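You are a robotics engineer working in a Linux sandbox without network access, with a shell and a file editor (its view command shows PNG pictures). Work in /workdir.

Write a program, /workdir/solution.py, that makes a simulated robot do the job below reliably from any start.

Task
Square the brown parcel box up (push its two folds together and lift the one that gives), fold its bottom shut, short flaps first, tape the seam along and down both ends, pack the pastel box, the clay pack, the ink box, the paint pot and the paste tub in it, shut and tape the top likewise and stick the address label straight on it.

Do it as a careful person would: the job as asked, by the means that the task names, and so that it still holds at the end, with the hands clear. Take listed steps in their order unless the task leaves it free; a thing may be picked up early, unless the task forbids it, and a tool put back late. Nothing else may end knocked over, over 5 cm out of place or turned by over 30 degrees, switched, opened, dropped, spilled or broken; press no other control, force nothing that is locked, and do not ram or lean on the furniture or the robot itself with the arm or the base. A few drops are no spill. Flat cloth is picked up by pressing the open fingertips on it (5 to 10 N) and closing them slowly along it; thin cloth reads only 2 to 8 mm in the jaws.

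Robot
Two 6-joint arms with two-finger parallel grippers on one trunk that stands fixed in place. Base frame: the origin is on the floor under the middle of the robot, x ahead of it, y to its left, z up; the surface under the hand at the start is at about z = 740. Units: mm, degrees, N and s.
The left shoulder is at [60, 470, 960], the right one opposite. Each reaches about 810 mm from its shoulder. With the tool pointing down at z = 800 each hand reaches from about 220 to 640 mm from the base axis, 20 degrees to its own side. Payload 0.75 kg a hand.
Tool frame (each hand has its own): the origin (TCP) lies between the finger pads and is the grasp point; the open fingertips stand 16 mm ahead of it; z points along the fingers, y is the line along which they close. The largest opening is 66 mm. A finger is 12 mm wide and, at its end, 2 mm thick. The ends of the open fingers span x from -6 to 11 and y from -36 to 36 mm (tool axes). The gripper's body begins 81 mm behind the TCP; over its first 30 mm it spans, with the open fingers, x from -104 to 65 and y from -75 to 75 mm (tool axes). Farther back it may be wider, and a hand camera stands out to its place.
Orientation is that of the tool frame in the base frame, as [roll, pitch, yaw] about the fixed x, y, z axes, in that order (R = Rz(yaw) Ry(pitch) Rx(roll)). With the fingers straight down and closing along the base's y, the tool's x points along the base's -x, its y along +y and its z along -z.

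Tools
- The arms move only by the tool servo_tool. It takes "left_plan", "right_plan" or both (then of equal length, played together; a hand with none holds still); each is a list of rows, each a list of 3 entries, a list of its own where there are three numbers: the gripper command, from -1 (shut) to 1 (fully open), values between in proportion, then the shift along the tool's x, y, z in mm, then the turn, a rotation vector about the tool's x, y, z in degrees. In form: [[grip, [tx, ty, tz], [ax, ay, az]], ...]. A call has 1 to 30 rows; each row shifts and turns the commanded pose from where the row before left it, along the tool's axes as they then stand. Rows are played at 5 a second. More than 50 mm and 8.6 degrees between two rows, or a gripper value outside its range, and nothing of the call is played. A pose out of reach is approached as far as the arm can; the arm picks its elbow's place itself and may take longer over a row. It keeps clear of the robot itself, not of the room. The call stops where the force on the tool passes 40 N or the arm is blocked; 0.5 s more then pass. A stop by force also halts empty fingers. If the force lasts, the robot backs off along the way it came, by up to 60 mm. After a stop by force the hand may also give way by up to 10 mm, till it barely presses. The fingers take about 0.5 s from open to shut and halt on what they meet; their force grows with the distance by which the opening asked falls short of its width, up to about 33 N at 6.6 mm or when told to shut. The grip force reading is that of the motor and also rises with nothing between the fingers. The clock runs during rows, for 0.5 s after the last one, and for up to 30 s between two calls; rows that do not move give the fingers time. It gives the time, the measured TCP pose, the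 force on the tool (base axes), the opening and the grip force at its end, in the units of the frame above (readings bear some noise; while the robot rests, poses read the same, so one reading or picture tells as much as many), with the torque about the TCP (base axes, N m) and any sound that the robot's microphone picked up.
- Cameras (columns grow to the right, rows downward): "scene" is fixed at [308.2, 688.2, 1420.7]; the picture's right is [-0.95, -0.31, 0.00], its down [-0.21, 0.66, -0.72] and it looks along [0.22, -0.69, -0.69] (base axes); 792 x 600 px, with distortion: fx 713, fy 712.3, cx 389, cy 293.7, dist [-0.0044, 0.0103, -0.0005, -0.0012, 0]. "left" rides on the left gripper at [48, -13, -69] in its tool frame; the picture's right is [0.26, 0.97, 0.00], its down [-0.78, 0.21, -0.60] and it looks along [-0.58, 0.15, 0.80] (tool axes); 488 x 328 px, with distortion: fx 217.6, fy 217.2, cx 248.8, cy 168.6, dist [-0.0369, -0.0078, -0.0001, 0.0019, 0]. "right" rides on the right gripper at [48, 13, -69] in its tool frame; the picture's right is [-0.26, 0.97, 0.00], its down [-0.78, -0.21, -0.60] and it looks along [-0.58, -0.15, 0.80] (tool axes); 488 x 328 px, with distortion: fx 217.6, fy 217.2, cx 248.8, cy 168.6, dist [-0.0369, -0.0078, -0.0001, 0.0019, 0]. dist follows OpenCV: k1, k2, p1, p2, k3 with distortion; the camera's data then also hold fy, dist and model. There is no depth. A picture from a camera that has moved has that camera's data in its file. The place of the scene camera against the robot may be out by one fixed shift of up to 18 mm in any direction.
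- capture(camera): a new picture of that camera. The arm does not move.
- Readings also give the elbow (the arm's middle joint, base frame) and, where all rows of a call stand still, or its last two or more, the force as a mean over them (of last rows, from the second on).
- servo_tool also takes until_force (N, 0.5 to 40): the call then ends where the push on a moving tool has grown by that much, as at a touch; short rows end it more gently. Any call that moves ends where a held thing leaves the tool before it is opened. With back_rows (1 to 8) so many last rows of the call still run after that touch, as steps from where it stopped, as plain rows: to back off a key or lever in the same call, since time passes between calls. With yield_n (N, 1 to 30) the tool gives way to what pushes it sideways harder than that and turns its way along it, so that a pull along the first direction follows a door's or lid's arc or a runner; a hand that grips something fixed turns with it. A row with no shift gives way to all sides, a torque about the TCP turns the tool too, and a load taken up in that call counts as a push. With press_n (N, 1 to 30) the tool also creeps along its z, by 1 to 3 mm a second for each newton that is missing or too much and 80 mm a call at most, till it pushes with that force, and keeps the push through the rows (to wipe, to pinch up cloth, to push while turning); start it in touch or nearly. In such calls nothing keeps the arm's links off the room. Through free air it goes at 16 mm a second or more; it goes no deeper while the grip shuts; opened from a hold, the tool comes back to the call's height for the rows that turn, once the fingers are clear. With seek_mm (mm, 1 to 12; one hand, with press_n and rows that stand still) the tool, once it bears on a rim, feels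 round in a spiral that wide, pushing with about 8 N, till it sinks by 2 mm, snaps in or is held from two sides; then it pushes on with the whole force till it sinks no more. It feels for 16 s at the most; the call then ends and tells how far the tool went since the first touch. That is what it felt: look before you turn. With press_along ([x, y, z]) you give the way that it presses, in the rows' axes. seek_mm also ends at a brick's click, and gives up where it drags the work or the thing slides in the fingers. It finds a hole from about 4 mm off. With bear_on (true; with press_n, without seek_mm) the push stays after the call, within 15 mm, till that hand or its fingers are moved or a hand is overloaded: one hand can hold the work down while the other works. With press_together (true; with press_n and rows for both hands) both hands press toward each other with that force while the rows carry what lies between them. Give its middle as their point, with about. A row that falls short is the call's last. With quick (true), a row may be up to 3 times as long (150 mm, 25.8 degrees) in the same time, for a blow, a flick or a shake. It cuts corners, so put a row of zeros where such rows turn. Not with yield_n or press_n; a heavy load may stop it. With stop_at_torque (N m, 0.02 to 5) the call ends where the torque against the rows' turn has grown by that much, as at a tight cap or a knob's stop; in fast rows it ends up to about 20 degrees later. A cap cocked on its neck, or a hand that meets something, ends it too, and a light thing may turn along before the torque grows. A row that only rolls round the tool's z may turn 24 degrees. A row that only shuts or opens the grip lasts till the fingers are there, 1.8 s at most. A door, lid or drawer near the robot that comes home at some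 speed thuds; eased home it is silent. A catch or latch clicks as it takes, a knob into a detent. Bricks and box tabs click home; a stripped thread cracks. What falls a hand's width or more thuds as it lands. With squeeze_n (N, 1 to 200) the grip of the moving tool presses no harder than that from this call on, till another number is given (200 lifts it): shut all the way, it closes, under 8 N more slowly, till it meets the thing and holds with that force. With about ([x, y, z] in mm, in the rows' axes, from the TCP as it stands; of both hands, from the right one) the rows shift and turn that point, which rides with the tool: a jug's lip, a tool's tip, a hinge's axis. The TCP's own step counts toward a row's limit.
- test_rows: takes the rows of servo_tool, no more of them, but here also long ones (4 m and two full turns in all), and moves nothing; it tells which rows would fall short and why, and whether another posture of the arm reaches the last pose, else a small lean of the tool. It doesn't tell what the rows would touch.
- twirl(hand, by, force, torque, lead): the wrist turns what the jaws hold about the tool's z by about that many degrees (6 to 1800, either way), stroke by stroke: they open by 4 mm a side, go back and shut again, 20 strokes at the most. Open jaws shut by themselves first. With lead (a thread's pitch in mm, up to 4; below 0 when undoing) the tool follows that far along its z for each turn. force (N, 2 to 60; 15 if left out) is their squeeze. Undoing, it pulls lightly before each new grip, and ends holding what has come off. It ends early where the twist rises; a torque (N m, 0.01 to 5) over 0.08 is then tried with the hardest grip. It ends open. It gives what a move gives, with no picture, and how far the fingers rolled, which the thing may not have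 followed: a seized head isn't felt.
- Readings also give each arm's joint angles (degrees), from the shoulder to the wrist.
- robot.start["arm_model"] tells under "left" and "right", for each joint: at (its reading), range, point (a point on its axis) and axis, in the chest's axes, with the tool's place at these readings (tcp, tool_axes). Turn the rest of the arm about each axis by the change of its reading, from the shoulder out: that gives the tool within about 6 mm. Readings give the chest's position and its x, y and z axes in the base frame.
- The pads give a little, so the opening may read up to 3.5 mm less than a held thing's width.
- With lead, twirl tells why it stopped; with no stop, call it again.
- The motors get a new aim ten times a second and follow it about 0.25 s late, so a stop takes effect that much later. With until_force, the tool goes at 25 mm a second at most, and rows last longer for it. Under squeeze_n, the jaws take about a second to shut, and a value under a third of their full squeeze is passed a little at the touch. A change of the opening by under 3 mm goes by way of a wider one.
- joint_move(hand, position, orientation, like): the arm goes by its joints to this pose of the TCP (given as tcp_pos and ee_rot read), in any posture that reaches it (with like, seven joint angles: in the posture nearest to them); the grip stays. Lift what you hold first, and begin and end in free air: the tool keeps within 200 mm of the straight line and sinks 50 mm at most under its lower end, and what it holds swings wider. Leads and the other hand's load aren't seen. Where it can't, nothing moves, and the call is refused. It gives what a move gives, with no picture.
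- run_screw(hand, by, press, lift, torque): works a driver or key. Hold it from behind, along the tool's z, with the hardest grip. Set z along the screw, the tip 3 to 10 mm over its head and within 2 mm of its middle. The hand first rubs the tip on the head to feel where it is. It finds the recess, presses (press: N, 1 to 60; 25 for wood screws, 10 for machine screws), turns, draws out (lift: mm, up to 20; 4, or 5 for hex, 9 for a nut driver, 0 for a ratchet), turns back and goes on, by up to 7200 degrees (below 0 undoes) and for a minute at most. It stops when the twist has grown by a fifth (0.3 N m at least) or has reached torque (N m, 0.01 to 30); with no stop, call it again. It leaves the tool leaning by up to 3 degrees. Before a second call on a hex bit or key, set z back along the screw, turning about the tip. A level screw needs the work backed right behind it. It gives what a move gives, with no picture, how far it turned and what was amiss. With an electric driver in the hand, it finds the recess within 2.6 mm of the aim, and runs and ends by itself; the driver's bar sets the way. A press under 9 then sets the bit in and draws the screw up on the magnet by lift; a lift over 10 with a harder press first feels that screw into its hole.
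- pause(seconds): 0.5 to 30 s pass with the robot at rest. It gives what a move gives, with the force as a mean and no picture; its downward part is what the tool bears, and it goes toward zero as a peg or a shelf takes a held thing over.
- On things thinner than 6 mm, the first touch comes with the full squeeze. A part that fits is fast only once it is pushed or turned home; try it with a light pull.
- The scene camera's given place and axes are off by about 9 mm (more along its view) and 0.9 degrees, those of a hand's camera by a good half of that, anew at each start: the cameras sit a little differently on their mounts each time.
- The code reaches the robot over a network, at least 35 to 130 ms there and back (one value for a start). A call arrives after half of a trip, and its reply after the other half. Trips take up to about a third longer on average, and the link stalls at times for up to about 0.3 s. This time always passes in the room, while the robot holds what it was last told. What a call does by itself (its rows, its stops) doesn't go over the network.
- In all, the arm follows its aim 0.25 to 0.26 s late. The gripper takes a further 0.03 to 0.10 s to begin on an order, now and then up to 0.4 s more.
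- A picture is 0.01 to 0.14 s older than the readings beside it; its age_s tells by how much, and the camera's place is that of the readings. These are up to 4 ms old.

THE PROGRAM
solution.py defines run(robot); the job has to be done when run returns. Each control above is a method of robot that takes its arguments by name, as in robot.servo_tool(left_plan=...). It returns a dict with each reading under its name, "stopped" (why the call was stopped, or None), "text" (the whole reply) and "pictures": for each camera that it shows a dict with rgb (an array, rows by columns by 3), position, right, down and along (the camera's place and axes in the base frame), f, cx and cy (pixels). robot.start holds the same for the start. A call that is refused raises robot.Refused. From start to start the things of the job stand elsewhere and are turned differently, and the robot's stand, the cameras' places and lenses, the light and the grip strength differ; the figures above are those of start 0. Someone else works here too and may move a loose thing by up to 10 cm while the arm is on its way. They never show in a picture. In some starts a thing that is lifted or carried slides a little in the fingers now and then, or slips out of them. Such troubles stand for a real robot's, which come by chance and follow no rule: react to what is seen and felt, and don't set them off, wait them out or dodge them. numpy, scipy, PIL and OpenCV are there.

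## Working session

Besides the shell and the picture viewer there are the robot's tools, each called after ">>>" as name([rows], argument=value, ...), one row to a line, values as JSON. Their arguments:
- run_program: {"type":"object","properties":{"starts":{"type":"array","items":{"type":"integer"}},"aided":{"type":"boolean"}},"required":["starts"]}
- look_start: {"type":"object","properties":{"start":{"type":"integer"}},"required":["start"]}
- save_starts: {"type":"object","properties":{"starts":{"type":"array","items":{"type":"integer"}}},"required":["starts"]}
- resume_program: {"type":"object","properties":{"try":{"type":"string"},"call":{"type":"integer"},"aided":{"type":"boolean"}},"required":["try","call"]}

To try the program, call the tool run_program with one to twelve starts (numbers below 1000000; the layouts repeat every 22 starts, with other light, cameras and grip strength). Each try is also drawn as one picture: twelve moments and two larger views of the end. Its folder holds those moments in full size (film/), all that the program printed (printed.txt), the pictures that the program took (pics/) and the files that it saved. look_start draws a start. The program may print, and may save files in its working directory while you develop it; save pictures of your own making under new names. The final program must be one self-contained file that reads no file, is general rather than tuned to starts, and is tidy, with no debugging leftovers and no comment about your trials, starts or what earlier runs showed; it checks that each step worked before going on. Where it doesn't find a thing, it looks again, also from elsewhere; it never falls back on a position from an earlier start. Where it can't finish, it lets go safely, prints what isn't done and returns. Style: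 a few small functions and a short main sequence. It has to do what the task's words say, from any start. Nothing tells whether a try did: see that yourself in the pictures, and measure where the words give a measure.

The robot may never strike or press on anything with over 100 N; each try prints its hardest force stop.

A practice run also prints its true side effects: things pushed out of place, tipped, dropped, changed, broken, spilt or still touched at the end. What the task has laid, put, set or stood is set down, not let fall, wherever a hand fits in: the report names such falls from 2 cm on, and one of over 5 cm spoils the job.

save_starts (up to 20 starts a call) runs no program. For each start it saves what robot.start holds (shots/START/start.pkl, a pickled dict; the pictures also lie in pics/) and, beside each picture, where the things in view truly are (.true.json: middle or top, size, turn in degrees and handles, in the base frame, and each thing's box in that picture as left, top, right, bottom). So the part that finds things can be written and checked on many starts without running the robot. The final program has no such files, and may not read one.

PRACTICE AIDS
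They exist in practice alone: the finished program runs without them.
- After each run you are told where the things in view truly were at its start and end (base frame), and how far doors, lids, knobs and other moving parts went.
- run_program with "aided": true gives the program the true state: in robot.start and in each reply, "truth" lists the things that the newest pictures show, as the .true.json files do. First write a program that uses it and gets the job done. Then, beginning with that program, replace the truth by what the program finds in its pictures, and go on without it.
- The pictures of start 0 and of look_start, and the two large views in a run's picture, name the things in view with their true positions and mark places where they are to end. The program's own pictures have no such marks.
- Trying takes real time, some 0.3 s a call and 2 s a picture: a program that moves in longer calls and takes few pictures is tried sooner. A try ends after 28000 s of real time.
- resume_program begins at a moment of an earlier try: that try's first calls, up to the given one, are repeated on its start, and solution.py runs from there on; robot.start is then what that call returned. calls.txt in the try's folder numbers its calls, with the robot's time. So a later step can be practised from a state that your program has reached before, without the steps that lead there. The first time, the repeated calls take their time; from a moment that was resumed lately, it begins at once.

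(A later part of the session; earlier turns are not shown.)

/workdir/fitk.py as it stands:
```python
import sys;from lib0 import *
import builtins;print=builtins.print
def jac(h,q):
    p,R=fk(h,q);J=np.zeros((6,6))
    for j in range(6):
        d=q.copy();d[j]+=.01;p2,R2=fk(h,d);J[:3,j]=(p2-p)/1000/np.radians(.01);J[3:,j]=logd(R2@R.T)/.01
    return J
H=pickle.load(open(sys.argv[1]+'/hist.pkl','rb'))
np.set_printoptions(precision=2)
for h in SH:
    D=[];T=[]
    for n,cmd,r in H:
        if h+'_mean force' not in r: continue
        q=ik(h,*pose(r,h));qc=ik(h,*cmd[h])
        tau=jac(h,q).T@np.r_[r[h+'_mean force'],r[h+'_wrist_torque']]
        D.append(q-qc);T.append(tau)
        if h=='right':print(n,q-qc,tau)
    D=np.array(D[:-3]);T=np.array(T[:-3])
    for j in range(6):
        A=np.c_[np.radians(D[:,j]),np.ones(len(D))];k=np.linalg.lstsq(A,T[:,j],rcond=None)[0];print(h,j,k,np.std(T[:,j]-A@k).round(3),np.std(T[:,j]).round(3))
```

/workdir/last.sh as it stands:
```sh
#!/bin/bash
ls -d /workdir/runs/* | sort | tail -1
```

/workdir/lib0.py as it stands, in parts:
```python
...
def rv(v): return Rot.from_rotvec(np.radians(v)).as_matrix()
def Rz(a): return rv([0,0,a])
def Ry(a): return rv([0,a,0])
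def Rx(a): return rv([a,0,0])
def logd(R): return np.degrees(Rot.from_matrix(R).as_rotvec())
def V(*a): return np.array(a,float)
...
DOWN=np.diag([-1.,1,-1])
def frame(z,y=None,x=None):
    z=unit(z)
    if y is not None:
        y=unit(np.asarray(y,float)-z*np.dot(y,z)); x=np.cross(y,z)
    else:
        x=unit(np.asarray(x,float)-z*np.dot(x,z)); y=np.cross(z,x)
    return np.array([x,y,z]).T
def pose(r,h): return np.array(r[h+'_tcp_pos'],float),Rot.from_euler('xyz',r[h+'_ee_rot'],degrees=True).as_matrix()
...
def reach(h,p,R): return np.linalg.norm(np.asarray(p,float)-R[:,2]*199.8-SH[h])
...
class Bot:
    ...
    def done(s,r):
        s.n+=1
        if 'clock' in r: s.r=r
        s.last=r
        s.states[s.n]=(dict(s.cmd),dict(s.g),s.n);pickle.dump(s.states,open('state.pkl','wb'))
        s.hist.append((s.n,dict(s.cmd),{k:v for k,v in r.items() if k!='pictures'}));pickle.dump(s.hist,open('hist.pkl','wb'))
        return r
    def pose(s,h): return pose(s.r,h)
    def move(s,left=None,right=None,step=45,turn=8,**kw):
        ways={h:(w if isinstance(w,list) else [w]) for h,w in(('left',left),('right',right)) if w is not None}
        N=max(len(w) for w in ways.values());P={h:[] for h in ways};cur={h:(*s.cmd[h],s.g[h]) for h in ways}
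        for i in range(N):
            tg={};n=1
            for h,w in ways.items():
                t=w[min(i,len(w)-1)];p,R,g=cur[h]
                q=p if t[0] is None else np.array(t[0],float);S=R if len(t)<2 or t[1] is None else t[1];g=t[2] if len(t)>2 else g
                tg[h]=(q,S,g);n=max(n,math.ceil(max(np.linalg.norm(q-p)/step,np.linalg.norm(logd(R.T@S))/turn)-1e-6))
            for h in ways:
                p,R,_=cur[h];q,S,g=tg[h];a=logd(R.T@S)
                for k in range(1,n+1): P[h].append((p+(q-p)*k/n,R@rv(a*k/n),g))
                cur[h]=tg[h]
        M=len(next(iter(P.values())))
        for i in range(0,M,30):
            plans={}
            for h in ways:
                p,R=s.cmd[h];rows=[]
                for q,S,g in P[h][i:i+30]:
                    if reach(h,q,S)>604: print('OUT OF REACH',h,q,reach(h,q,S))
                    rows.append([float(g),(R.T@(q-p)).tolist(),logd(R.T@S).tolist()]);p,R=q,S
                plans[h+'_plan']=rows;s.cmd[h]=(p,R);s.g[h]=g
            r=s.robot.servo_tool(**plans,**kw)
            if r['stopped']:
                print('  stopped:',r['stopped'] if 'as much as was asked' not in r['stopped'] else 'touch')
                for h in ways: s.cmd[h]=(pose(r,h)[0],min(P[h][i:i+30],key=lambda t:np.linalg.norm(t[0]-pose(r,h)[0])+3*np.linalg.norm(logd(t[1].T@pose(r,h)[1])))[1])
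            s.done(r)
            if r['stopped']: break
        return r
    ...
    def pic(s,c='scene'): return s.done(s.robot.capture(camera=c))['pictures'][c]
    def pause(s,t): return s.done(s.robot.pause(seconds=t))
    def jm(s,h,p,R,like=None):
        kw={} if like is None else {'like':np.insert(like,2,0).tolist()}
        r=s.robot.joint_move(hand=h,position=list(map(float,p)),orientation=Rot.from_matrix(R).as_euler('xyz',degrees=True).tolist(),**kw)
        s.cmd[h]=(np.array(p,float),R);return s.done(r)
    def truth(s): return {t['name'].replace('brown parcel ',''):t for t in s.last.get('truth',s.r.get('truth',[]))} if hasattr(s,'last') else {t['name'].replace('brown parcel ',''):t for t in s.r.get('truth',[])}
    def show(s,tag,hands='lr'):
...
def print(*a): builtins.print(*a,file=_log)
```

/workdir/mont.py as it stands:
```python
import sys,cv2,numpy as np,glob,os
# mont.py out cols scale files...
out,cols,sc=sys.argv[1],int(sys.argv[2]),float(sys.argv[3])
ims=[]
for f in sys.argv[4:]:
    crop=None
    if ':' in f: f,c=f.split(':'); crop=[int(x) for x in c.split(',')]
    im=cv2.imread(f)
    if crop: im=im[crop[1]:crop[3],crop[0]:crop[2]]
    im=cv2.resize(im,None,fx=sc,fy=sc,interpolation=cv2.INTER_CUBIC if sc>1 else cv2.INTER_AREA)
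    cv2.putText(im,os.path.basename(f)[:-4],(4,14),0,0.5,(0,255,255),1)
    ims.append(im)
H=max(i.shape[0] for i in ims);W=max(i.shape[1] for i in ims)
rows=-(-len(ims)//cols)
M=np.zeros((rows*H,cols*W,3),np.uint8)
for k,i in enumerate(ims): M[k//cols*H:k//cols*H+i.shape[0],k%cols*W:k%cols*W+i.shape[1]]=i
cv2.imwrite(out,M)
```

```bash
cd /workdir; python3 - <<'E'
s=open('lib0.py').read()
old=s[s.index("                for h in ways: s.cmd[h]=(pose(r,h)[0],min("):s.index("            s.done(r)\n            if r['stopped']: break")]
new='''                import re
                m=re.search(r'row (\\d+)',r['stopped'])
                for h in ways:
                    if "row's line" in r['stopped']:
                        k=i+int(m.group(1))-1;a=P[h][k-1] if k>i else c0[h];e=P[h][k];d=e[0]-a[0]
                        f=np.clip((pose(r,h)[0]-a[0])@d/max(d@d,1e-9),-9,1) if d@d>1e-6 else 0
                        s.cmd[h]=(a[0]+f*d,a[1]@rv(logd(a[1].T@e[1])*max(f,0)))
                    else: s.cmd[h]=pose(r,h)
'''
s=s.replace(old,new).replace("            plans={}\n","            plans={};c0=dict(s.cmd)\n")
open('lib0.py','w').write(s)
E
cat > solution.py <<'E'
import sys,time; sys.path.insert(0,'/workdir')
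from lib0 import *
def run(robot):
    b=Bot(robot)
    rng=np.random.default_rng(0)
    b.jm('left',[400,250,1000],DOWN);b.jm('right',[400,-250,1000],DOWN);b.pause(1)
    for i in range(10):
        W={}
        for h,sg in(('left',1),('right',-1)):
            while 1:
                p=V(rng.uniform(350,560),sg*rng.uniform(130,400),rng.uniform(900,1050));R=Rx(-sg*rng.uniform(-10,50))@Ry(rng.uniform(-40,15))@Rz(rng.uniform(-60,60))@DOWN
                if reach(h,p,R)<590: break
            W[h]=(p,R,-.4)
        b.move(**W); b.pause(1)
    RL=Rx(-10)@DOWN;RR=Rx(10)@DOWN
    A=V(380,130,756);B=V(620,-320,756)
    b.move(left=(A+[0,0,120],RL),right=(B+[0,0,120],RR))
    b.move(left=(A,RL),right=(B,RR))
    for d in([0,0,-12],[0,0,-25],[10,0,-25],[0,15,-25],[-10,-15,-25],[0,0,-25]):
        b.move(left=(A+d,RL),right=(B+d,RR),step=8);b.pause(1);b.show(str(d))
    for d in([5,0,0],[-5,0,0],[0,5,0],[0,-5,0],[0,0,8],[0,0,-8]):
        b.move(left=(None,rv(d)@RL),right=(None,rv(d)@RR),step=8);b.pause(1);b.show(str(d))
    b.move(left=(A+[0,0,60],RL),right=(B+[0,0,60],RR));b.pause(1)
    b.move(right=(B+[0,0,-30],RR),until_force=5);b.pause(1);b.move(right=(B+[0,0,60],RR));b.pause(1)
E
```

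```text
(no output)
```

>>> run_program(starts=[33])

```text
start 33: the program ran to its end; ended at 95 s after 55 calls; force stops 5, the hardest at 51 N; side effects: none; picture: runs/013_start33/film.png
truly, at the start (base frame, mm): brown parcel box middle [465.0, -25.0, 742.0], turned -90.0 degrees; pastel box middle [524.0, 411.0, 757.0], turned 19.0 degrees; brown parcel box inside top [425.0, -25.0, 823.0], turned -90.0 degrees; clay pack middle [508.0, 320.0, 760.0], turned 19.0 degrees; ink box middle [529.0, 243.0, 773.0], turned 19.0 degrees; paint pot middle [607.0, 355.0, 769.0], turned 109.0 degrees; paste tub middle [619.0, 274.0, 764.0], turned 109.0 degrees; address label middle [679.0, -180.0, 815.0], turned -90.0 degrees; goods tray middle [550.0, 335.0, 745.0], turned 19.0 degrees; brown parcel box front bottom flap middle [379.0, -25.0, 742.0], turned to 0.0 degrees (shut 90.0, open 0.0); brown parcel box left bottom flap middle [383.0, 5.0, 748.0], turned to 0.0 degrees (shut 90.0, open 0.0); brown parcel box back bottom flap middle [379.0, -185.0, 751.0], turned to 0.0 degrees (shut 90.0, open 0.0); brown parcel box right bottom flap middle [383.0, -215.0, 745.0], turned to -0.0 degrees (shut 90.0, open 0.0); brown parcel box left wall middle [465.0, 5.0, 748.0], turned to 2.0 degrees (shut 90.0, open 0.0); brown parcel box back wall middle [465.0, -185.0, 751.0], turned to 178.0 degrees (shut 90.0, open 0.0); brown parcel box right wall middle [465.0, -215.0, 745.0], turned to 2.0 degrees (shut 90.0, open 0.0)
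truly, at the end (base frame, mm): brown parcel box middle [465.0, -25.0, 742.0], turned -90.0 degrees; pastel box middle [524.0, 411.0, 757.0], turned 19.0 degrees; brown parcel box inside top [425.0, -25.0, 823.0], turned -90.0 degrees; clay pack middle [508.0, 320.0, 760.0], turned 19.0 degrees; ink box middle [529.0, 243.0, 773.0], turned 19.0 degrees; paint pot middle [607.0, 355.0, 769.0], turned 109.0 degrees; paste tub middle [619.0, 274.0, 764.0], turned 109.0 degrees; address label middle [679.0, -180.0, 815.0], turned -90.0 degrees; red tape gun middle [496.0, -390.0, 769.0], turned 0.0 degrees; brown parcel box right top flap middle [547.0, -215.0, 745.0], turned to -0.0 degrees (shut 90.0, open 0.0); brown parcel box left bottom flap middle [383.0, 5.0, 748.0], turned to 0.0 degrees (shut 90.0, open 0.0); brown parcel box back top flap middle [551.0, -185.0, 751.0], turned to 0.0 degrees (shut 90.0, open 0.0); brown parcel box left wall middle [465.0, 5.0, 748.0], turned to 2.0 degrees (shut 90.0, open 0.0); label feeder middle [705.0, -180.0, 777.0], turned -90.0 degrees; brown parcel box front bottom flap middle [379.0, -25.0, 742.0], turned to 0.0 degrees (shut 90.0, open 0.0); brown parcel box right wall middle [465.0, -215.0, 745.0], turned to 2.0 degrees (shut 90.0, open 0.0)
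truly, parts that move: brown parcel box front bottom flap turns from 90 (shut) to 0 (open) degrees: 0 at the start, 0 to 0 on the way, 0 at the end; brown parcel box left bottom flap turns from 90 (shut) to 0 (open) degrees: 0 at the start, 0 to 0 on the way, 0 at the end; brown parcel box back bottom flap turns from 90 (shut) to 0 (open) degrees: 0 at the start, 0 to 0 on the way, 0 at the end; brown parcel box right bottom flap turns from 90 (shut) to 0 (open) degrees: -0 at the start, -0 to -0 on the way, -0 at the end; brown parcel box left wall turns from 90 (shut) to 0 (open) degrees: 2 at the start, 2 to 2 on the way, 2 at the end; brown parcel box back wall turns from 90 (shut) to 0 (open) degrees: 178 at the start, 178 to 178 on the way, 178 at the end; brown parcel box right wall turns from 90 (shut) to 0 (open) degrees: 2 at the start, 2 to 2 on the way, 2 at the end; brown parcel box left top flap turns from 90 (shut) to 0 (open) degrees: 0 at the start, 0 to 0 on the way, 0 at the end
```

```bash
cd /workdir; L=$(./last.sh); cat $L/log.txt | cut -c1-130;  python3 fitk.py $L
```

```text
#27 [0, 0, -12] t53 l:[381 131 756] e[ 1  1 12] F[-12  14  37] w21 r:[ 618 -322  757] e[-2 -2 13] F[-18  -5  25] w20
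  stopped: stopped in row 2 (right hand): the force on the tool passed its limit at 42 N (the readings are from after the stop); t
#29 [0, 0, -25] t56 l:[381 131 757] e[0 0 0] F[-3  2  5] w20 r:[ 617 -322  758] e[0 0 0] F[-3  0  3] w20
  stopped: stopped in row 4 (left hand): the force on the tool passed its limit at 51 N (the readings are from after the stop); th
#31 [10, 0, -25] t59 l:[382 130 757] e[1 1 0] F[-1  1  0] w22 r:[ 627 -319  758] e[-1  0  0] F[11  2  2] w20
  stopped: stopped in row 4 (left hand): the force on the tool passed its limit at 44 N (the readings are from after the stop); th
#33 [0, 15, -25] t62 l:[383 130 757] e[0 0 0] F[-2  3  3] w20 r:[ 627 -319  758] e[0 0 0] F[-5 -2  0] w20
  stopped: stopped in row 5 (left hand): the force on the tool passed its limit at 48 N (the readings are from after the stop); th
#35 [-10, -15, -25] t66 l:[384 127 757] e[1 0 0] F[ 2 -2  2] w21 r:[ 628 -319  762] e[0 0 0] F[-4 -1  2] w20
  stopped: stopped in row 4 (left hand): the force on the tool passed its limit at 40 N (the readings are from after the stop); th
#37 [0, 0, -25] t69 l:[384 127 757] e[0 0 0] F[-2  2  4] w20 r:[ 628 -319  758] e[0 0 0] F[4 2 5] w20
#39 [5, 0, 0] t71 l:[384 127 759] e[0 0 2] F[-4  3  1] w20 r:[ 630 -319  761] e[1 0 3] F[-3  0  0] w20
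#41 [-5, 0, 0] t74 l:[384 126 757] e[-1 -1  1] F[-1  0  7] w20 r:[ 630 -318  762] e[1 1 4] F[-9 -2  1] w20
#43 [0, 5, 0] t77 l:[385 126 759] e[0 0 3] F[-3  2  1] w20 r:[ 629 -318  760] e[1 1 2] F[-1  0  0] w20
#45 [0, -5, 0] t80 l:[384 126 758] e[ 0 -1  1] F[-2  3  4] w20 r:[ 630 -319  759] e[1 0 1] F[6 1 4] w20
#47 [0, 0, 8] t82 l:[384 126 758] e[ 0 -1  2] F[-3  3  1] w20 r:[ 629 -318  760] e[1 1 2] F[-6 -1  0] w20
#49 [0, 0, -8] t85 l:[384 126 759] e[ 0 -1  2] F[-4  3  2] w20 r:[ 630 -318  758] e[2 1 0] F[8 1 2] w20
  stopped: touch
left 0 [22.93  0.04] 0.259 0.262
left 1 [107.81  -1.28] 2.271 2.693
left 2 [108.06  -0.23] 0.844 1.174
left 3 [3.92 0.  ] 0.106 0.108
left 4 [36.38  0.46] 0.878 0.935
left 5 [2.62 0.  ] 0.027 0.032
3 [-0.13  1.43  0.22  0.14  0.05 -0.16] [-0.03  0.13 -1.47  0.01 -1.02  0.01]
5 [ 0.13  0.32  0.33 -0.36 -0.28 -0.17] [ 0.01 -0.58 -0.33  0.17  0.17  0.05]
7 [-0.2   1.71  0.63 -0.56  0.39  0.27] [-0.27  1.14  0.54 -0.36 -0.14  0.03]
9 [-0.06  1.19  0.74 -0.09 -0.38 -0.15] [-0.24  0.07 -1.28  0.05 -1.03 -0.01]
11 [-0.22  1.16  0.25 -0.38 -0.25 -0.41] [-0.15  0.1  -1.26 -0.02 -1.03 -0.  ]
13 [-0.06 -0.06  0.34 -0.36  0.63  0.19] [ 0.22 -0.62 -0.31 -0.01  0.02 -0.05]
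15 [ 0.04  1.1   0.6  -0.07  0.01  0.26] [ 0.07  0.64  0.84 -0.05  0.13  0.02]
17 [-0.22  1.25  0.04 -0.23  0.49 -0.18] [-0.27  0.32 -0.68  0.1  -0.33 -0.03]
19 [ 0.42  0.31  0.4  -0.26 -0.09  0.12] [ 0.39  0.11  0.89 -0.12  0.35  0.02]
21 [-0.24  0.06  0.66  0.13  0.03 -0.17] [-0.16  0.28  1.33  0.01  0.59 -0.03]
23 [ 0.12  1.37 -0.3  -0.5   0.86  0.54] [ 0.01 -0.02 -1.29 -0.   -0.71 -0.05]
27 [-0.14 -1.68  0.83  0.01  1.32  0.79] [-0.18 -9.96 -1.02  0.14  3.92  0.19]
29 [-0.01  0.07 -0.18 -0.01  0.15 -0.18] [ 0.11 -0.95  0.57 -0.05  1.05 -0.01]
31 [ 0.   -0.49  0.97  0.   -0.65 -0.22] [-0.28 -3.62 -4.04  0.24 -2.33 -0.02]
33 [-0.02 -0.05  0.08  0.1  -0.12 -0.18] [ 0.09  0.26  1.32 -0.08  1.23 -0.01]
35 [ 0.01  0.09 -0.28 -0.02  0.19  0.05] [ 0.13  0.6   1.47 -0.02  1.11  0.04]
37 [ 0.01 -0.03  0.05  0.   -0.02  0.01] [-0.28 -3.95 -2.77  0.15 -0.72  0.06]
39 [ 0.06 -0.47  0.39 -0.16 -0.53 -0.33] [ 0.17  0.11  0.67 -0.07  0.64 -0.03]
41 [ 0.07 -0.82  0.9  -0.06 -0.86 -0.18] [ 0.16  1.08  2.14  0.02  1.69 -0.03]
43 [ 0.13 -0.39  0.32 -0.28 -0.39 -0.  ] [ 0.04 -0.19  0.17 -0.01  0.39 -0.01]
45 [-0.04  0.15 -0.45  0.16  0.15  0.1 ] [-0.15 -3.84 -3.19  0.27 -1.16  0.05]
47 [ 0.13 -1.02  1.61 -0.08 -1.5  -0.01] [ 0.32  0.55  1.32 -0.04  1.11 -0.04]
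49 [-0.01  0.19 -0.44  0.3  -0.19 -0.45] [-0.23 -2.83 -3.14  0.24 -1.77  0.03]
51 [ 0.04  0.67  0.76  0.04 -0.98 -0.34] [-0.2  -0.23 -1.94 -0.02 -1.92 -0.02]
53 [ 0.03  0.08 -0.2   0.1   0.16 -0.28] [ 0.03  0.72  0.49 -0.06  0.06 -0.03]
55 [ 0.02  0.95 -0.14  0.31  0.21 -0.32] [-0.07  1.32  0.56 -0.07 -0.18 -0.  ]
right 0 [53.24 -0.01] 0.144 0.197
right 1 [84.34 -1.27] 2.094 2.438
right 2 [58.52 -0.75] 1.583 1.66
right 3 [18.72  0.06] 0.116 0.136
right 4 [25.34  0.11] 1.267 1.292
right 5 [4.9  0.01] 0.044 0.05
```

```bash
cd /workdir; cat > solution.py <<'E'
import sys,time; sys.path.insert(0,'/workdir')
from lib0 import *
def run(robot):
    b=Bot(robot,('008_start33',7))
    zl=756;zr=757
    for ll,lr in ((0,12),(-8,20),(8,12)):
        print('lean',ll,lr)
        t=b.truth()['box'];c=V(*t['centre'][:2],0);yaw=t['yaw']+90;u=Rz(yaw)@V(0,1,0)
        L=lambda d,z:c+u*(110+d)+V(0,0,z)
        Rr=lambda d,z:c-u*(270+d)+V(0,0,z)
        RL=Rz(yaw)@Rx(ll)@Rz(-90)@DOWN; RR=Rz(yaw)@Rx(lr)@Rz(90)@DOWN
        b.move(left=(L(18,zl+2),RL),right=(Rr(20,zr+3),RR),step=8)
        b.move(left=(L(-34,zl+2)+V(-30,0,0),RL),right=(Rr(-45,zr+8)+V(-22,0,0),RR),step=8); b.show('sq')
        for k in range(8):
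            F=b.r['left_contact_force'];G=b.r['right_contact_force']
            if max(np.linalg.norm(F),np.linalg.norm(G))>34.5 or b.r['stopped']: break
            b.move(left=(b.cmd['left'][0]+V(-5,-5,1 if F[2]>6 else 0),RL),right=(b.cmd['right'][0]+V(-4,7,3 if G[2]>0 else 0),RR),step=4)
        b.show('sq')
        if b.r['stopped']: break
        p,R=b.cmd['right']
        for dz in (15,30):
            b.move(right=(p+V(0,0,dz),R),step=4); b.show(f'up{dz}')
            print('   ',b.truth().get('box left wall',{}).get('now'),b.r['left_ee_rot'],b.r['right_ee_rot'])
        if b.truth()['box left wall']['now']>8: break
        b.move(right=(p+V(0,0,-5),R),step=8)
        b.move(left=(L(18,zl+2),RL),right=(Rr(20,zr+3),RR),step=12)
    b.pic('right');b.pic('left');b.pic()
E
```

```text
(no output)
```

>>> resume_program(try="008_start33", call=7, aided=true)

```text
start 33: the program ran to its end; ended at 24 s after 7 calls; force stops 0; side effects: pc carton is still touched; pc carton left is still touched; pc carton back is still touched; picture: runs/014_start33/film.png
truly, at the start (base frame, mm): brown parcel box middle [465.0, -25.0, 742.0], turned -90.0 degrees; pastel box middle [524.0, 411.0, 757.0], turned 19.0 degrees; brown parcel box inside top [425.0, -25.0, 823.0], turned -90.0 degrees; clay pack middle [508.0, 320.0, 760.0], turned 19.0 degrees; ink box middle [529.0, 243.0, 773.0], turned 19.0 degrees; paint pot middle [607.0, 355.0, 769.0], turned 109.0 degrees; paste tub middle [619.0, 274.0, 764.0], turned 109.0 degrees; address label middle [679.0, -180.0, 815.0], turned -90.0 degrees; goods tray middle [550.0, 335.0, 745.0], turned 19.0 degrees; brown parcel box front bottom flap middle [379.0, -25.0, 742.0], turned to 0.0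 degrees (shut 90.0, open 0.0); brown parcel box left bottom flap middle [383.0, 5.0, 748.0], turned to 0.0 degrees (shut 90.0, open 0.0); brown parcel box back bottom flap middle [379.0, -185.0, 751.0], turned to 0.0 degrees (shut 90.0, open 0.0); brown parcel box right bottom flap middle [383.0, -215.0, 745.0], turned to -0.0 degrees (shut 90.0, open 0.0); brown parcel box left wall middle [465.0, 5.0, 748.0], turned to 2.0 degrees (shut 90.0, open 0.0); brown parcel box back wall middle [465.0, -185.0, 751.0], turned to 178.0 degrees (shut 90.0, open 0.0); brown parcel box right wall middle [465.0, -215.0, 745.0], turned to 2.0 degrees (shut 90.0, open 0.0)
truly, at the end (base frame, mm): brown parcel box middle [444.0, 11.0, 742.0], turned -86.0 degrees; pastel box middle [524.0, 411.0, 757.0], turned 19.0 degrees; brown parcel box inside top [404.0, 8.0, 823.0], turned -86.0 degrees; clay pack middle [508.0, 320.0, 760.0], turned 19.0 degrees; ink box middle [529.0, 243.0, 773.0], turned 19.0 degrees; paint pot middle [607.0, 355.0, 769.0], turned 109.0 degrees; paste tub middle [619.0, 274.0, 764.0], turned 109.0 degrees; address label middle [679.0, -180.0, 815.0], turned -90.0 degrees; brown parcel box left wall middle [442.0, 41.0, 748.0], turned to 2.0 degrees (shut 90.0, open 0.0); brown parcel box right wall middle [458.0, -179.0, 745.0], turned to 2.0 degrees (shut 90.0, open 0.0); brown parcel box left bottom flap middle [360.0, 35.0, 748.0], turned to 0.0 degrees (shut 90.0, open 0.0); brown parcel box right bottom flap middle [375.0, -185.0, 745.0], turned to 0.1 degrees (shut 90.0, open 0.0); brown parcel box back wall middle [455.0, -149.0, 751.0], turned to 178.0 degrees (shut 90.0, open 0.0); brown parcel box left top flap middle [524.0, 47.0, 748.0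], turned to 0.0 degrees (shut 90.0, open 0.0); brown parcel box right top flap middle [540.0, -173.0, 745.0], turned to 0.0 degrees (shut 90.0, open 0.0); red tape gun middle [496.0, -390.0, 769.0], turned 0.0 degrees
truly, parts that move: brown parcel box front bottom flap turns from 90 (shut) to 0 (open) degrees: 0 at the start, 0 to 0 on the way, 0 at the end; brown parcel box left bottom flap turns from 90 (shut) to 0 (open) degrees: 0 at the start, 0 to 0 on the way, 0 at the end; brown parcel box back bottom flap turns from 90 (shut) to 0 (open) degrees: 0 at the start, 0 to 0 on the way, 0 at the end; brown parcel box right bottom flap turns from 90 (shut) to 0 (open) degrees: -0 at the start, -0 to 0.1 on the way, 0.1 at the end; brown parcel box left wall turns from 90 (shut) to 0 (open) degrees: 2 at the start, 2 to 2 on the way, 2 at the end; brown parcel box back wall turns from 90 (shut) to 0 (open) degrees: 178 at the start, 178 to 178 on the way, 178 at the end; brown parcel box right wall turns from 90 (shut) to 0 (open) degrees: 2 at the start, 2 to 2 on the way, 2 at the end; brown parcel box left top flap turns from 90 (shut) to 0 (open) degrees: 0 at the start, 0 to 0 on the way, 0 at the end
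```

```bash
cd /workdir; L=$(./last.sh); cat $L/log.txt
```

```text
lean 0 12
#9 sq t20 l:[429 122 759] e[23 38  1] F[-11  24  12] w20 r:[ 458 -263  759] e[ 18 -48  -6] F[  3 -17   6] w20 | box[443, 11, 742] y-86 t0 bw178 lb0 lt0 lw2 rb0 rt0 rw2
  stopped: stopped in row 3 (right hand): the arm was blocked (hand on something outside); the commanded pose is now the measured one
#11 sq t23 l:[429 123 759] e[0 0 0] F[ 2 -2  4] w20 r:[ 457 -264  759] e[0 0 0] F[-2 -1 -1] w20 | box[444, 11, 742] y-86 t0 bw178 lb0 lt0 lw2 rb0 rt0 rw2
```

```bash
cd /workdir; cat > solution.py <<'E'
import sys,time; sys.path.insert(0,'/workdir')
from lib0 import *
def run(robot):
    b=Bot(robot,('008_start33',7))
    zl=756;zr=757
    for ll,lr in ((0,12),):
        print('lean',ll,lr)
        t=b.truth()['box'];c=V(*t['centre'][:2],0);yaw=t['yaw']+90;u=Rz(yaw)@V(0,1,0)
        L=lambda d,z:c+u*(110+d)+V(0,0,z)
        Rr=lambda d,z:c-u*(270+d)+V(0,0,z)
        RL=Rz(yaw)@Rx(ll)@Rz(-90)@DOWN; RR=Rz(yaw)@Rx(lr)@Rz(90)@DOWN
        b.move(left=(L(18,zl+2),RL),right=(Rr(20,zr+3),RR),step=8)
        b.move(left=(L(-10,zl+2)+V(-15,0,0),RL),right=(Rr(-15,zr+5)+V(-12,0,0),RR),step=8); b.show('sq')
        Z=[-.4,[0,0,0],[0,0,0]]
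        r=b.done(robot.servo_tool(left_plan=[Z]*10,right_plan=[Z]*10,press_n=27,press_together=True));b.show('pt');print(r['stopped'],r['text'][-300:])
        for k in range(4):
            up=[-.4,list(RR.T@V(0,0,2)),[0,0,0]]
            r=b.done(robot.servo_tool(left_plan=[Z]*8,right_plan=[up]*8,press_n=27,press_together=True));b.show('pt');print(r['stopped'])
    b.pic('right');b.pic('left');b.pic()
E
```

```text
(no output)
```

>>> resume_program(try="008_start33", call=7, aided=true)

```text
start 33: the program ran to its end; ended at 31 s after 10 calls; force stops 0; side effects: none; picture: runs/015_start33/film.png
truly, at the start (base frame, mm): brown parcel box middle [465.0, -25.0, 742.0], turned -90.0 degrees; pastel box middle [524.0, 411.0, 757.0], turned 19.0 degrees; brown parcel box inside top [425.0, -25.0, 823.0], turned -90.0 degrees; clay pack middle [508.0, 320.0, 760.0], turned 19.0 degrees; ink box middle [529.0, 243.0, 773.0], turned 19.0 degrees; paint pot middle [607.0, 355.0, 769.0], turned 109.0 degrees; paste tub middle [619.0, 274.0, 764.0], turned 109.0 degrees; address label middle [679.0, -180.0, 815.0], turned -90.0 degrees; goods tray middle [550.0, 335.0, 745.0], turned 19.0 degrees; brown parcel box front bottom flap middle [379.0, -25.0, 742.0], turned to 0.0 degrees (shut 90.0, open 0.0); brown parcel box left bottom flap middle [383.0, 5.0, 748.0], turned to 0.0 degrees (shut 90.0, open 0.0); brown parcel box back bottom flap middle [379.0, -185.0, 751.0], turned to 0.0 degrees (shut 90.0, open 0.0); brown parcel box right bottom flap middle [383.0, -215.0, 745.0], turned to -0.0 degrees (shut 90.0, open 0.0); brown parcel box left wall middle [465.0, 5.0, 748.0], turned to 2.0 degrees (shut 90.0, open 0.0); brown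 parcel box back wall middle [465.0, -185.0, 751.0], turned to 178.0 degrees (shut 90.0, open 0.0); brown parcel box right wall middle [465.0, -215.0, 745.0], turned to 2.0 degrees (shut 90.0, open 0.0)
truly, at the end (base frame, mm): brown parcel box middle [509.0, -11.0, 742.0], turned -91.0 degrees; pastel box middle [524.0, 411.0, 757.0], turned 19.0 degrees; brown parcel box inside top [470.0, -10.0, 823.0], turned -91.0 degrees; clay pack middle [508.0, 320.0, 760.0], turned 19.0 degrees; ink box middle [529.0, 243.0, 773.0], turned 19.0 degrees; paint pot middle [607.0, 355.0, 769.0], turned 109.0 degrees; paste tub middle [619.0, 274.0, 764.0], turned 109.0 degrees; address label middle [679.0, -180.0, 815.0], turned -90.0 degrees; brown parcel box right wall middle [504.0, -201.0, 745.0], turned to 2.0 degrees (shut 90.0, open 0.0); brown parcel box left wall middle [510.0, 19.0, 748.0], turned to 2.0 degrees (shut 90.0, open 0.0); brown parcel box back wall middle [505.0, -171.0, 751.0], turned to 178.0 degrees (shut 90.0, open 0.0); brown parcel box right bottom flap middle [422.0, -199.0, 745.0], turned to 0.0 degrees (shut 90.0, open 0.0); brown parcel box left bottom flap middle [428.0, 21.0, 748.0], turned to 0.0 degrees (shut 90.0, open 0.0); brown parcel box right top flap middle [587.0, -203.0, 745.0], turned to -0.0 degrees (shut 90.0, open 0.0); brown parcel box back bottom flap middle [419.0, -169.0, 751.0], turned to 0.1 degrees (shut 90.0, open 0.0); brown parcel box left top flap middle [592.0, 17.0, 748.0], turned to 0.0 degrees (shut 90.0, open 0.0)
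truly, parts that move: brown parcel box front bottom flap turns from 90 (shut) to 0 (open) degrees: 0 at the start, 0 to 0 on the way, 0 at the end; brown parcel box left bottom flap turns from 90 (shut) to 0 (open) degrees: 0 at the start, 0 to 0 on the way, 0 at the end; brown parcel box back bottom flap turns from 90 (shut) to 0 (open) degrees: 0 at the start, 0 to 0.1 on the way, 0.1 at the end; brown parcel box right bottom flap turns from 90 (shut) to 0 (open) degrees: -0 at the start, -0 to 0.1 on the way, 0 at the end; brown parcel box left wall turns from 90 (shut) to 0 (open) degrees: 2 at the start, 2 to 2.1 on the way, 2 at the end; brown parcel box back wall turns from 90 (shut) to 0 (open) degrees: 178 at the start, 178 to 178 on the way, 178 at the end; brown parcel box right wall turns from 90 (shut) to 0 (open) degrees: 2 at the start, 2 to 2 on the way, 2 at the end; brown parcel box left top flap turns from 90 (shut) to 0 (open) degrees: 0 at the start, 0 to 0 on the way, 0 at the end
```

```bash
cd /workdir; L=$(./last.sh); cat $L/log.txt
```

```text
lean 0 12
#9 sq t20 l:[427 123 760] e[ 8 14  2] F[-7 11  5] w20 r:[ 459 -263  758] e[  6 -18  -4] F[ 5 -5  3] w20 | box[442, 11, 742] y-85 t0 bw178 lb0 lt0 lw2 rb0 rt0 rw2
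#10 pt t22 l:[451 120 758] e[33 11  0] F[-12  31  15] w20 r:[ 470 -266  759] e[ 17 -21  -3] F[ -6 -27   7] w20 | box[462, 7, 742] y-87 t0 bw178 lb0 lt0 lw2 rb0 rt0 rw2
None .0, 96.1, 13.8, 44.7, -79.3]
right_elbow: [271.4, -382.4, 1162.6]
left joints allow a turn about the tool's z of: [130.0, -210.0]
right joints allow a turn about the tool's z of: [250.0, -90.0]
chest position: [-0.3, -0.0, 959.9]
chest axes: [[1.0, 0.0, 0.0004], [0.0, 1.0, 0.0], [-0.0004, 0.0, 1.0]]
#11 pt t24 l:[456 119 758] e[37 10  0] F[ 3 -2  5] w20 r:[ 472 -268  761] e[ 19 -23  -1] F[2 1 1] w20 | box[466, 6, 742] y-88 t0 bw178 lb0 lt0 lw2 rb0 rt0 rw2
stopped in row 7 (right hand): the arm was blocked (hand on something outside); the commanded pose is now the measured one
#12 pt t26 l:[488 117 758] e[70  9  0] F[-10  24   6] w20 r:[ 486 -269  773] e[ 34 -24  11] F[ -6 -21   2] w20 | box[493, 3, 745] y-90 t2 bw178 lb0 lt0 lw2 rb0 rt0 rw2
None
#13 pt t29 l:[504 118 757] e[86  9 -1] F[ 5 -5 -1] w20 r:[ 496 -269  784] e[ 44 -24  22] F[ 3  1 -1] w20 | box[509, 2, 742] y-92 t0 bw178 lb0 lt0 lw2 rb0 rt-0 rw2
stopped in row 8 (right hand): the arm was blocked (hand on something outside); the commanded pose is now the measured one
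#14 pt t30 l:[504  96 764] e[ 86 -13   6] F[-8  7  1] w20 r:[ 495 -246  792] e[43  0 30] F[-4 -2  0] w20 | box[509, -11, 742] y-91 t0 bb0 bw178 lb0 lt0 lw2 rb0 rt-0 rw2
None
```

```bash
cd /workdir; cat > solution.py <<'E'
import sys,time; sys.path.insert(0,'/workdir')
from lib0 import *
def run(robot):
    b=Bot(robot)
    b.jm('left',[400,350,1000],DOWN);b.jm('right',[400,-250,1000],DOWN)
    for p,R in[([410,-75,785],Ry(15)@DOWN),([345,-80,780],Ry(-20)@DOWN),([345,-140,780],Ry(-20)@DOWN),([440,-297,785],Ry(-25)@DOWN),([345,-290,785],Ry(-25)@DOWN)]:
        b.move(right=(V(*p)+[0,0,50],R));b.move(right=(p,R));b.pic('right')
    b.move(right=([400,-300,1000],DOWN))
    for p,R in[([440,87,785],Ry(-25)@DOWN),([345,80,785],Ry(-25)@DOWN)]:
        b.move(left=(V(*p)+[0,0,80],R));b.move(left=(p,R));b.pic('left')
    b.move(left=([330,80,1000],frame([0,-1,0],x=[0,0,1])),right=([330,-20,1000],frame([0,1,0],y=[0,0,1])))
    b.pic('left');b.pic('right')
E
```

```text
(no output)
```

>>> run_program(starts=[33], aided=true)

```text
start 33: the program ran to its end; ended at 29 s after 27 calls; force stops 0; side effects: none; picture: runs/016_start33/film.png
truly, at the start (base frame, mm): brown parcel box middle [465.0, -25.0, 742.0], turned -90.0 degrees; pastel box middle [524.0, 411.0, 757.0], turned 19.0 degrees; brown parcel box inside top [425.0, -25.0, 823.0], turned -90.0 degrees; clay pack middle [508.0, 320.0, 760.0], turned 19.0 degrees; ink box middle [529.0, 243.0, 773.0], turned 19.0 degrees; paint pot middle [607.0, 355.0, 769.0], turned 109.0 degrees; paste tub middle [619.0, 274.0, 764.0], turned 109.0 degrees; address label middle [679.0, -180.0, 815.0], turned -90.0 degrees; goods tray middle [550.0, 335.0, 745.0], turned 19.0 degrees; brown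 parcel box front bottom flap middle [379.0, -25.0, 742.0], turned to 0.0 degrees (shut 90.0, open 0.0); brown parcel box left bottom flap middle [383.0, 5.0, 748.0], turned to 0.0 degrees (shut 90.0, open 0.0); brown parcel box back bottom flap middle [379.0, -185.0, 751.0], turned to 0.0 degrees (shut 90.0, open 0.0); brown parcel box right bottom flap middle [383.0, -215.0, 745.0], turned to -0.0 degrees (shut 90.0, open 0.0); brown parcel box left wall middle [465.0, 5.0, 748.0], turned to 2.0 degrees (shut 90.0, open 0.0); brown parcel box back wall middle [465.0, -185.0, 751.0], turned to 178.0 degrees (shut 90.0, open 0.0); brown parcel box right wall middle [465.0, -215.0, 745.0], turned to 2.0 degrees (shut 90.0, open 0.0)
truly, at the end (base frame, mm): brown parcel box middle [465.0, -25.0, 742.0], turned -90.0 degrees; pastel box middle [524.0, 411.0, 757.0], turned 19.0 degrees; brown parcel box inside top [425.0, -25.0, 823.0], turned -90.0 degrees; clay pack middle [508.0, 320.0, 760.0], turned 19.0 degrees; ink box middle [529.0, 243.0, 773.0], turned 19.0 degrees; paint pot middle [607.0, 355.0, 769.0], turned 109.0 degrees; paste tub middle [619.0, 274.0, 764.0], turned 109.0 degrees; address label middle [679.0, -180.0, 815.0], turned -90.0 degrees; brown parcel box left bottom flap middle [382.0, 5.0, 748.0], turned to 0.2 degrees (shut 90.0, open 0.0); brown parcel box front bottom flap middle [378.0, -25.0, 742.0], turned to 0.0 degrees (shut 90.0, open 0.0); brown parcel box left wall middle [465.0, 5.0, 748.0], turned to 2.0 degrees (shut 90.0, open 0.0); brown parcel box back bottom flap middle [379.0, -185.0, 751.0], turned to 0.0 degrees (shut 90.0, open 0.0); brown parcel box right bottom flap middle [382.0, -215.0, 745.0], turned to -0.0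 degrees (shut 90.0, open 0.0); brown parcel box back wall middle [465.0, -185.0, 751.0], turned to 178.0 degrees (shut 90.0, open 0.0); brown parcel box left top flap middle [547.0, 5.0, 748.0], turned to 0.0 degrees (shut 90.0, open 0.0); brown parcel box front top flap middle [551.0, -25.0, 742.0], turned to 0.0 degrees (shut 90.0, open 0.0)
truly, parts that move: brown parcel box front bottom flap turns from 90 (shut) to 0 (open) degrees: 0 at the start, 0 to 0 on the way, 0 at the end; brown parcel box left bottom flap turns from 90 (shut) to 0 (open) degrees: 0 at the start, 0 to 0.2 on the way, 0.2 at the end; brown parcel box back bottom flap turns from 90 (shut) to 0 (open) degrees: 0 at the start, 0 to 0 on the way, 0 at the end; brown parcel box right bottom flap turns from 90 (shut) to 0 (open) degrees: -0 at the start, -0 to -0 on the way, -0 at the end; brown parcel box left wall turns from 90 (shut) to 0 (open) degrees: 2 at the start, 2 to 2 on the way, 2 at the end; brown parcel box back wall turns from 90 (shut) to 0 (open) degrees: 178 at the start, 178 to 178 on the way, 178 at the end; brown parcel box right wall turns from 90 (shut) to 0 (open) degrees: 2 at the start, 2 to 2 on the way, 2 at the end; brown parcel box right top flap turns from 90 (shut) to 0 (open) degrees: -0 at the start, -0 to -0 on the way, -0 at the end
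```

```bash
cd /workdir; L=$(./last.sh); cat $L/log.txt; python3 mont.py v/a.png 3 1.1 $(ls $L/pics/*.png | grep -v 000_)
```

```text
(no output)
```

View /workdir/v/a.png

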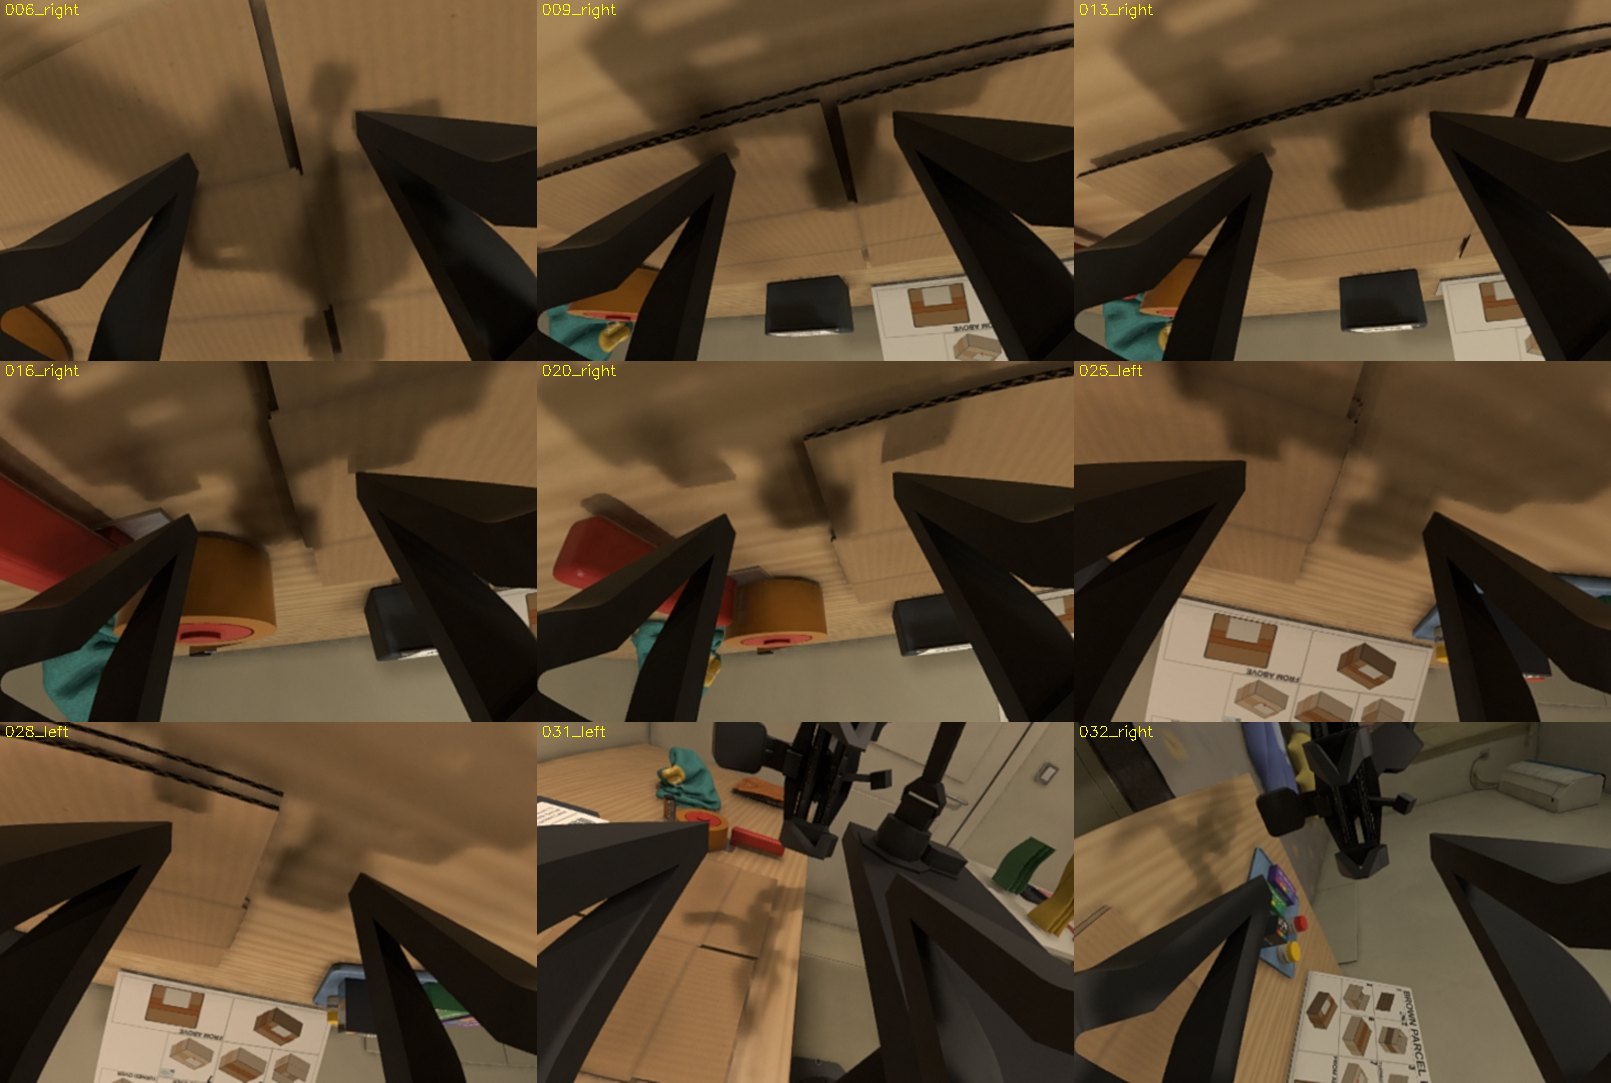

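```bash
cd /workdir; cat > solution.py <<'E'
import sys,time; sys.path.insert(0,'/workdir')
from lib0 import *
def run(robot):
    b=Bot(robot)
    b.jm('left',[380,200,950],DOWN);b.jm('right',[430,-200,950],DOWN)
    RR=Rx(25)@DOWN
    RL=Ry(-25)@Rz(-90)@DOWN   # tool y = +x base
    tip=lambda R:R@V(0,-34,16)
    print(RL,tip(RL))
    b.move(left=(V(322,-10,790)-tip(RL),RL,1),right=([470,-130,800],RR,-1))
    b.move(left=(V(322,-10,730)-tip(RL),RL),until_force=4);b.show('touch')
    z0=b.pose('left')[0][2]+tip(RL)[2];print(z0)
    b.move(right=([470,-130,750],RR),until_force=4);b.show('hold')
    b.move(right=(b.cmd['right'][0]+[0,0,-3],RR))
    b.move(left=(V(322,-10,z0+9)-tip(RL),RL));b.show('up');print(b.pose('left')[0]+tip(RL))
    for x,z in((340,6),(356,6),(362,20),(370,35),(390,55),(415,70),(435,70)):
        b.move(left=(V(x,-10,z0+z)-tip(RL),RL),step=6);b.show(f'{x}');print(b.pose('left')[0]+tip(RL));b.pic('left')
    b.pic()
    b.move(left=(V(330,-10,z0+100)-tip(RL),RL),step=15);b.show('rel');b.pause(3);b.show('rel');b.pic()
E
```

```text
(no output)
```

>>> run_program(starts=[33], aided=true)

```text
start 33: the program ran to its end; ended at 31 s after 25 calls; force stops 0; side effects: pc carton back is still touched; picture: runs/017_start33/film.png
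truly, at the start (base frame, mm): brown parcel box middle [465.0, -25.0, 742.0], turned -90.0 degrees; pastel box middle [524.0, 411.0, 757.0], turned 19.0 degrees; brown parcel box inside top [425.0, -25.0, 823.0], turned -90.0 degrees; clay pack middle [508.0, 320.0, 760.0], turned 19.0 degrees; ink box middle [529.0, 243.0, 773.0], turned 19.0 degrees; paint pot middle [607.0, 355.0, 769.0], turned 109.0 degrees; paste tub middle [619.0, 274.0, 764.0], turned 109.0 degrees; address label middle [679.0, -180.0, 815.0], turned -90.0 degrees; goods tray middle [550.0, 335.0, 745.0], turned 19.0 degrees; brown parcel box front bottom flap middle [379.0, -25.0, 742.0], turned to 0.0 degrees (shut 90.0, open 0.0); brown parcel box left bottom flap middle [383.0, 5.0, 748.0], turned to 0.0 degrees (shut 90.0, open 0.0); brown parcel box back bottom flap middle [379.0, -185.0, 751.0], turned to 0.0 degrees (shut 90.0, open 0.0); brown parcel box right bottom flap middle [383.0, -215.0, 745.0], turned to -0.0 degrees (shut 90.0, open 0.0); brown parcel box left wall middle [465.0, 5.0, 748.0], turned to 2.0 degrees (shut 90.0, open 0.0); brown parcel box back wall middle [465.0, -185.0, 751.0], turned to 178.0 degrees (shut 90.0, open 0.0); brown parcel box right wall middle [465.0, -215.0, 745.0], turned to 2.0 degrees (shut 90.0, open 0.0)
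truly, at the end (base frame, mm): pastel box middle [524.0, 411.0, 757.0], turned 19.0 degrees; brown parcel box inside top [432.0, -23.0, 823.0], turned -94.0 degrees; clay pack middle [508.0, 320.0, 760.0], turned 19.0 degrees; ink box middle [529.0, 243.0, 773.0], turned 19.0 degrees; paint pot middle [607.0, 355.0, 769.0], turned 109.0 degrees; paste tub middle [619.0, 274.0, 764.0], turned 109.0 degrees; address label middle [679.0, -180.0, 815.0], turned -90.0 degrees; brown parcel box back wall middle [462.0, -185.0, 751.0], turned to 178.0 degrees (shut 90.0, open 0.0); brown parcel box right wall middle [460.0, -215.0, 745.0], turned to 2.0 degrees (shut 90.0, open 0.0); brown parcel box back bottom flap middle [376.0, -180.0, 751.0], turned to 0.0 degrees (shut 90.0, open 0.0); brown parcel box back top flap middle [548.0, -190.0, 751.0], turned to 0.0 degrees (shut 90.0, open 0.0); brown parcel box left bottom flap middle [391.0, 10.0, 748.0], turned to 0.2 degrees (shut 90.0, open 0.0); brown parcel box right bottom flap middle [378.0, -210.0, 745.0], turned to -0.0 degrees (shut 90.0, open 0.0); brown parcel box right top flap middle [542.0, -220.0, 745.0], turned to -0.0 degrees (shut 90.0, open 0.0); brown parcel box front bottom flap middle [386.0, -20.0, 742.0], turned to 0.0 degrees (shut 90.0, open 0.0); brown parcel box left wall middle [474.0, 5.0, 748.0], turned to 2.0 degrees (shut 90.0, open 0.0)
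truly, parts that move: brown parcel box front bottom flap turns from 90 (shut) to 0 (open) degrees: 0 at the start, 0 to 0 on the way, 0 at the end; brown parcel box left bottom flap turns from 90 (shut) to 0 (open) degrees: 0 at the start, 0 to 0.2 on the way, 0.2 at the end; brown parcel box back bottom flap turns from 90 (shut) to 0 (open) degrees: 0 at the start, 0 to 0 on the way, 0 at the end; brown parcel box right bottom flap turns from 90 (shut) to 0 (open) degrees: -0 at the start, -0 to -0 on the way, -0 at the end; brown parcel box left wall turns from 90 (shut) to 0 (open) degrees: 2 at the start, 2 to 2 on the way, 2 at the end; brown parcel box back wall turns from 90 (shut) to 0 (open) degrees: 178 at the start, 178 to 178 on the way, 178 at the end; brown parcel box right wall turns from 90 (shut) to 0 (open) degrees: 2 at the start, 2 to 2 on the way, 2 at the end; brown parcel box left top flap turns from 90 (shut) to 0 (open) degrees: 0 at the start, 0 to 0 on the way, 0 at the end
```

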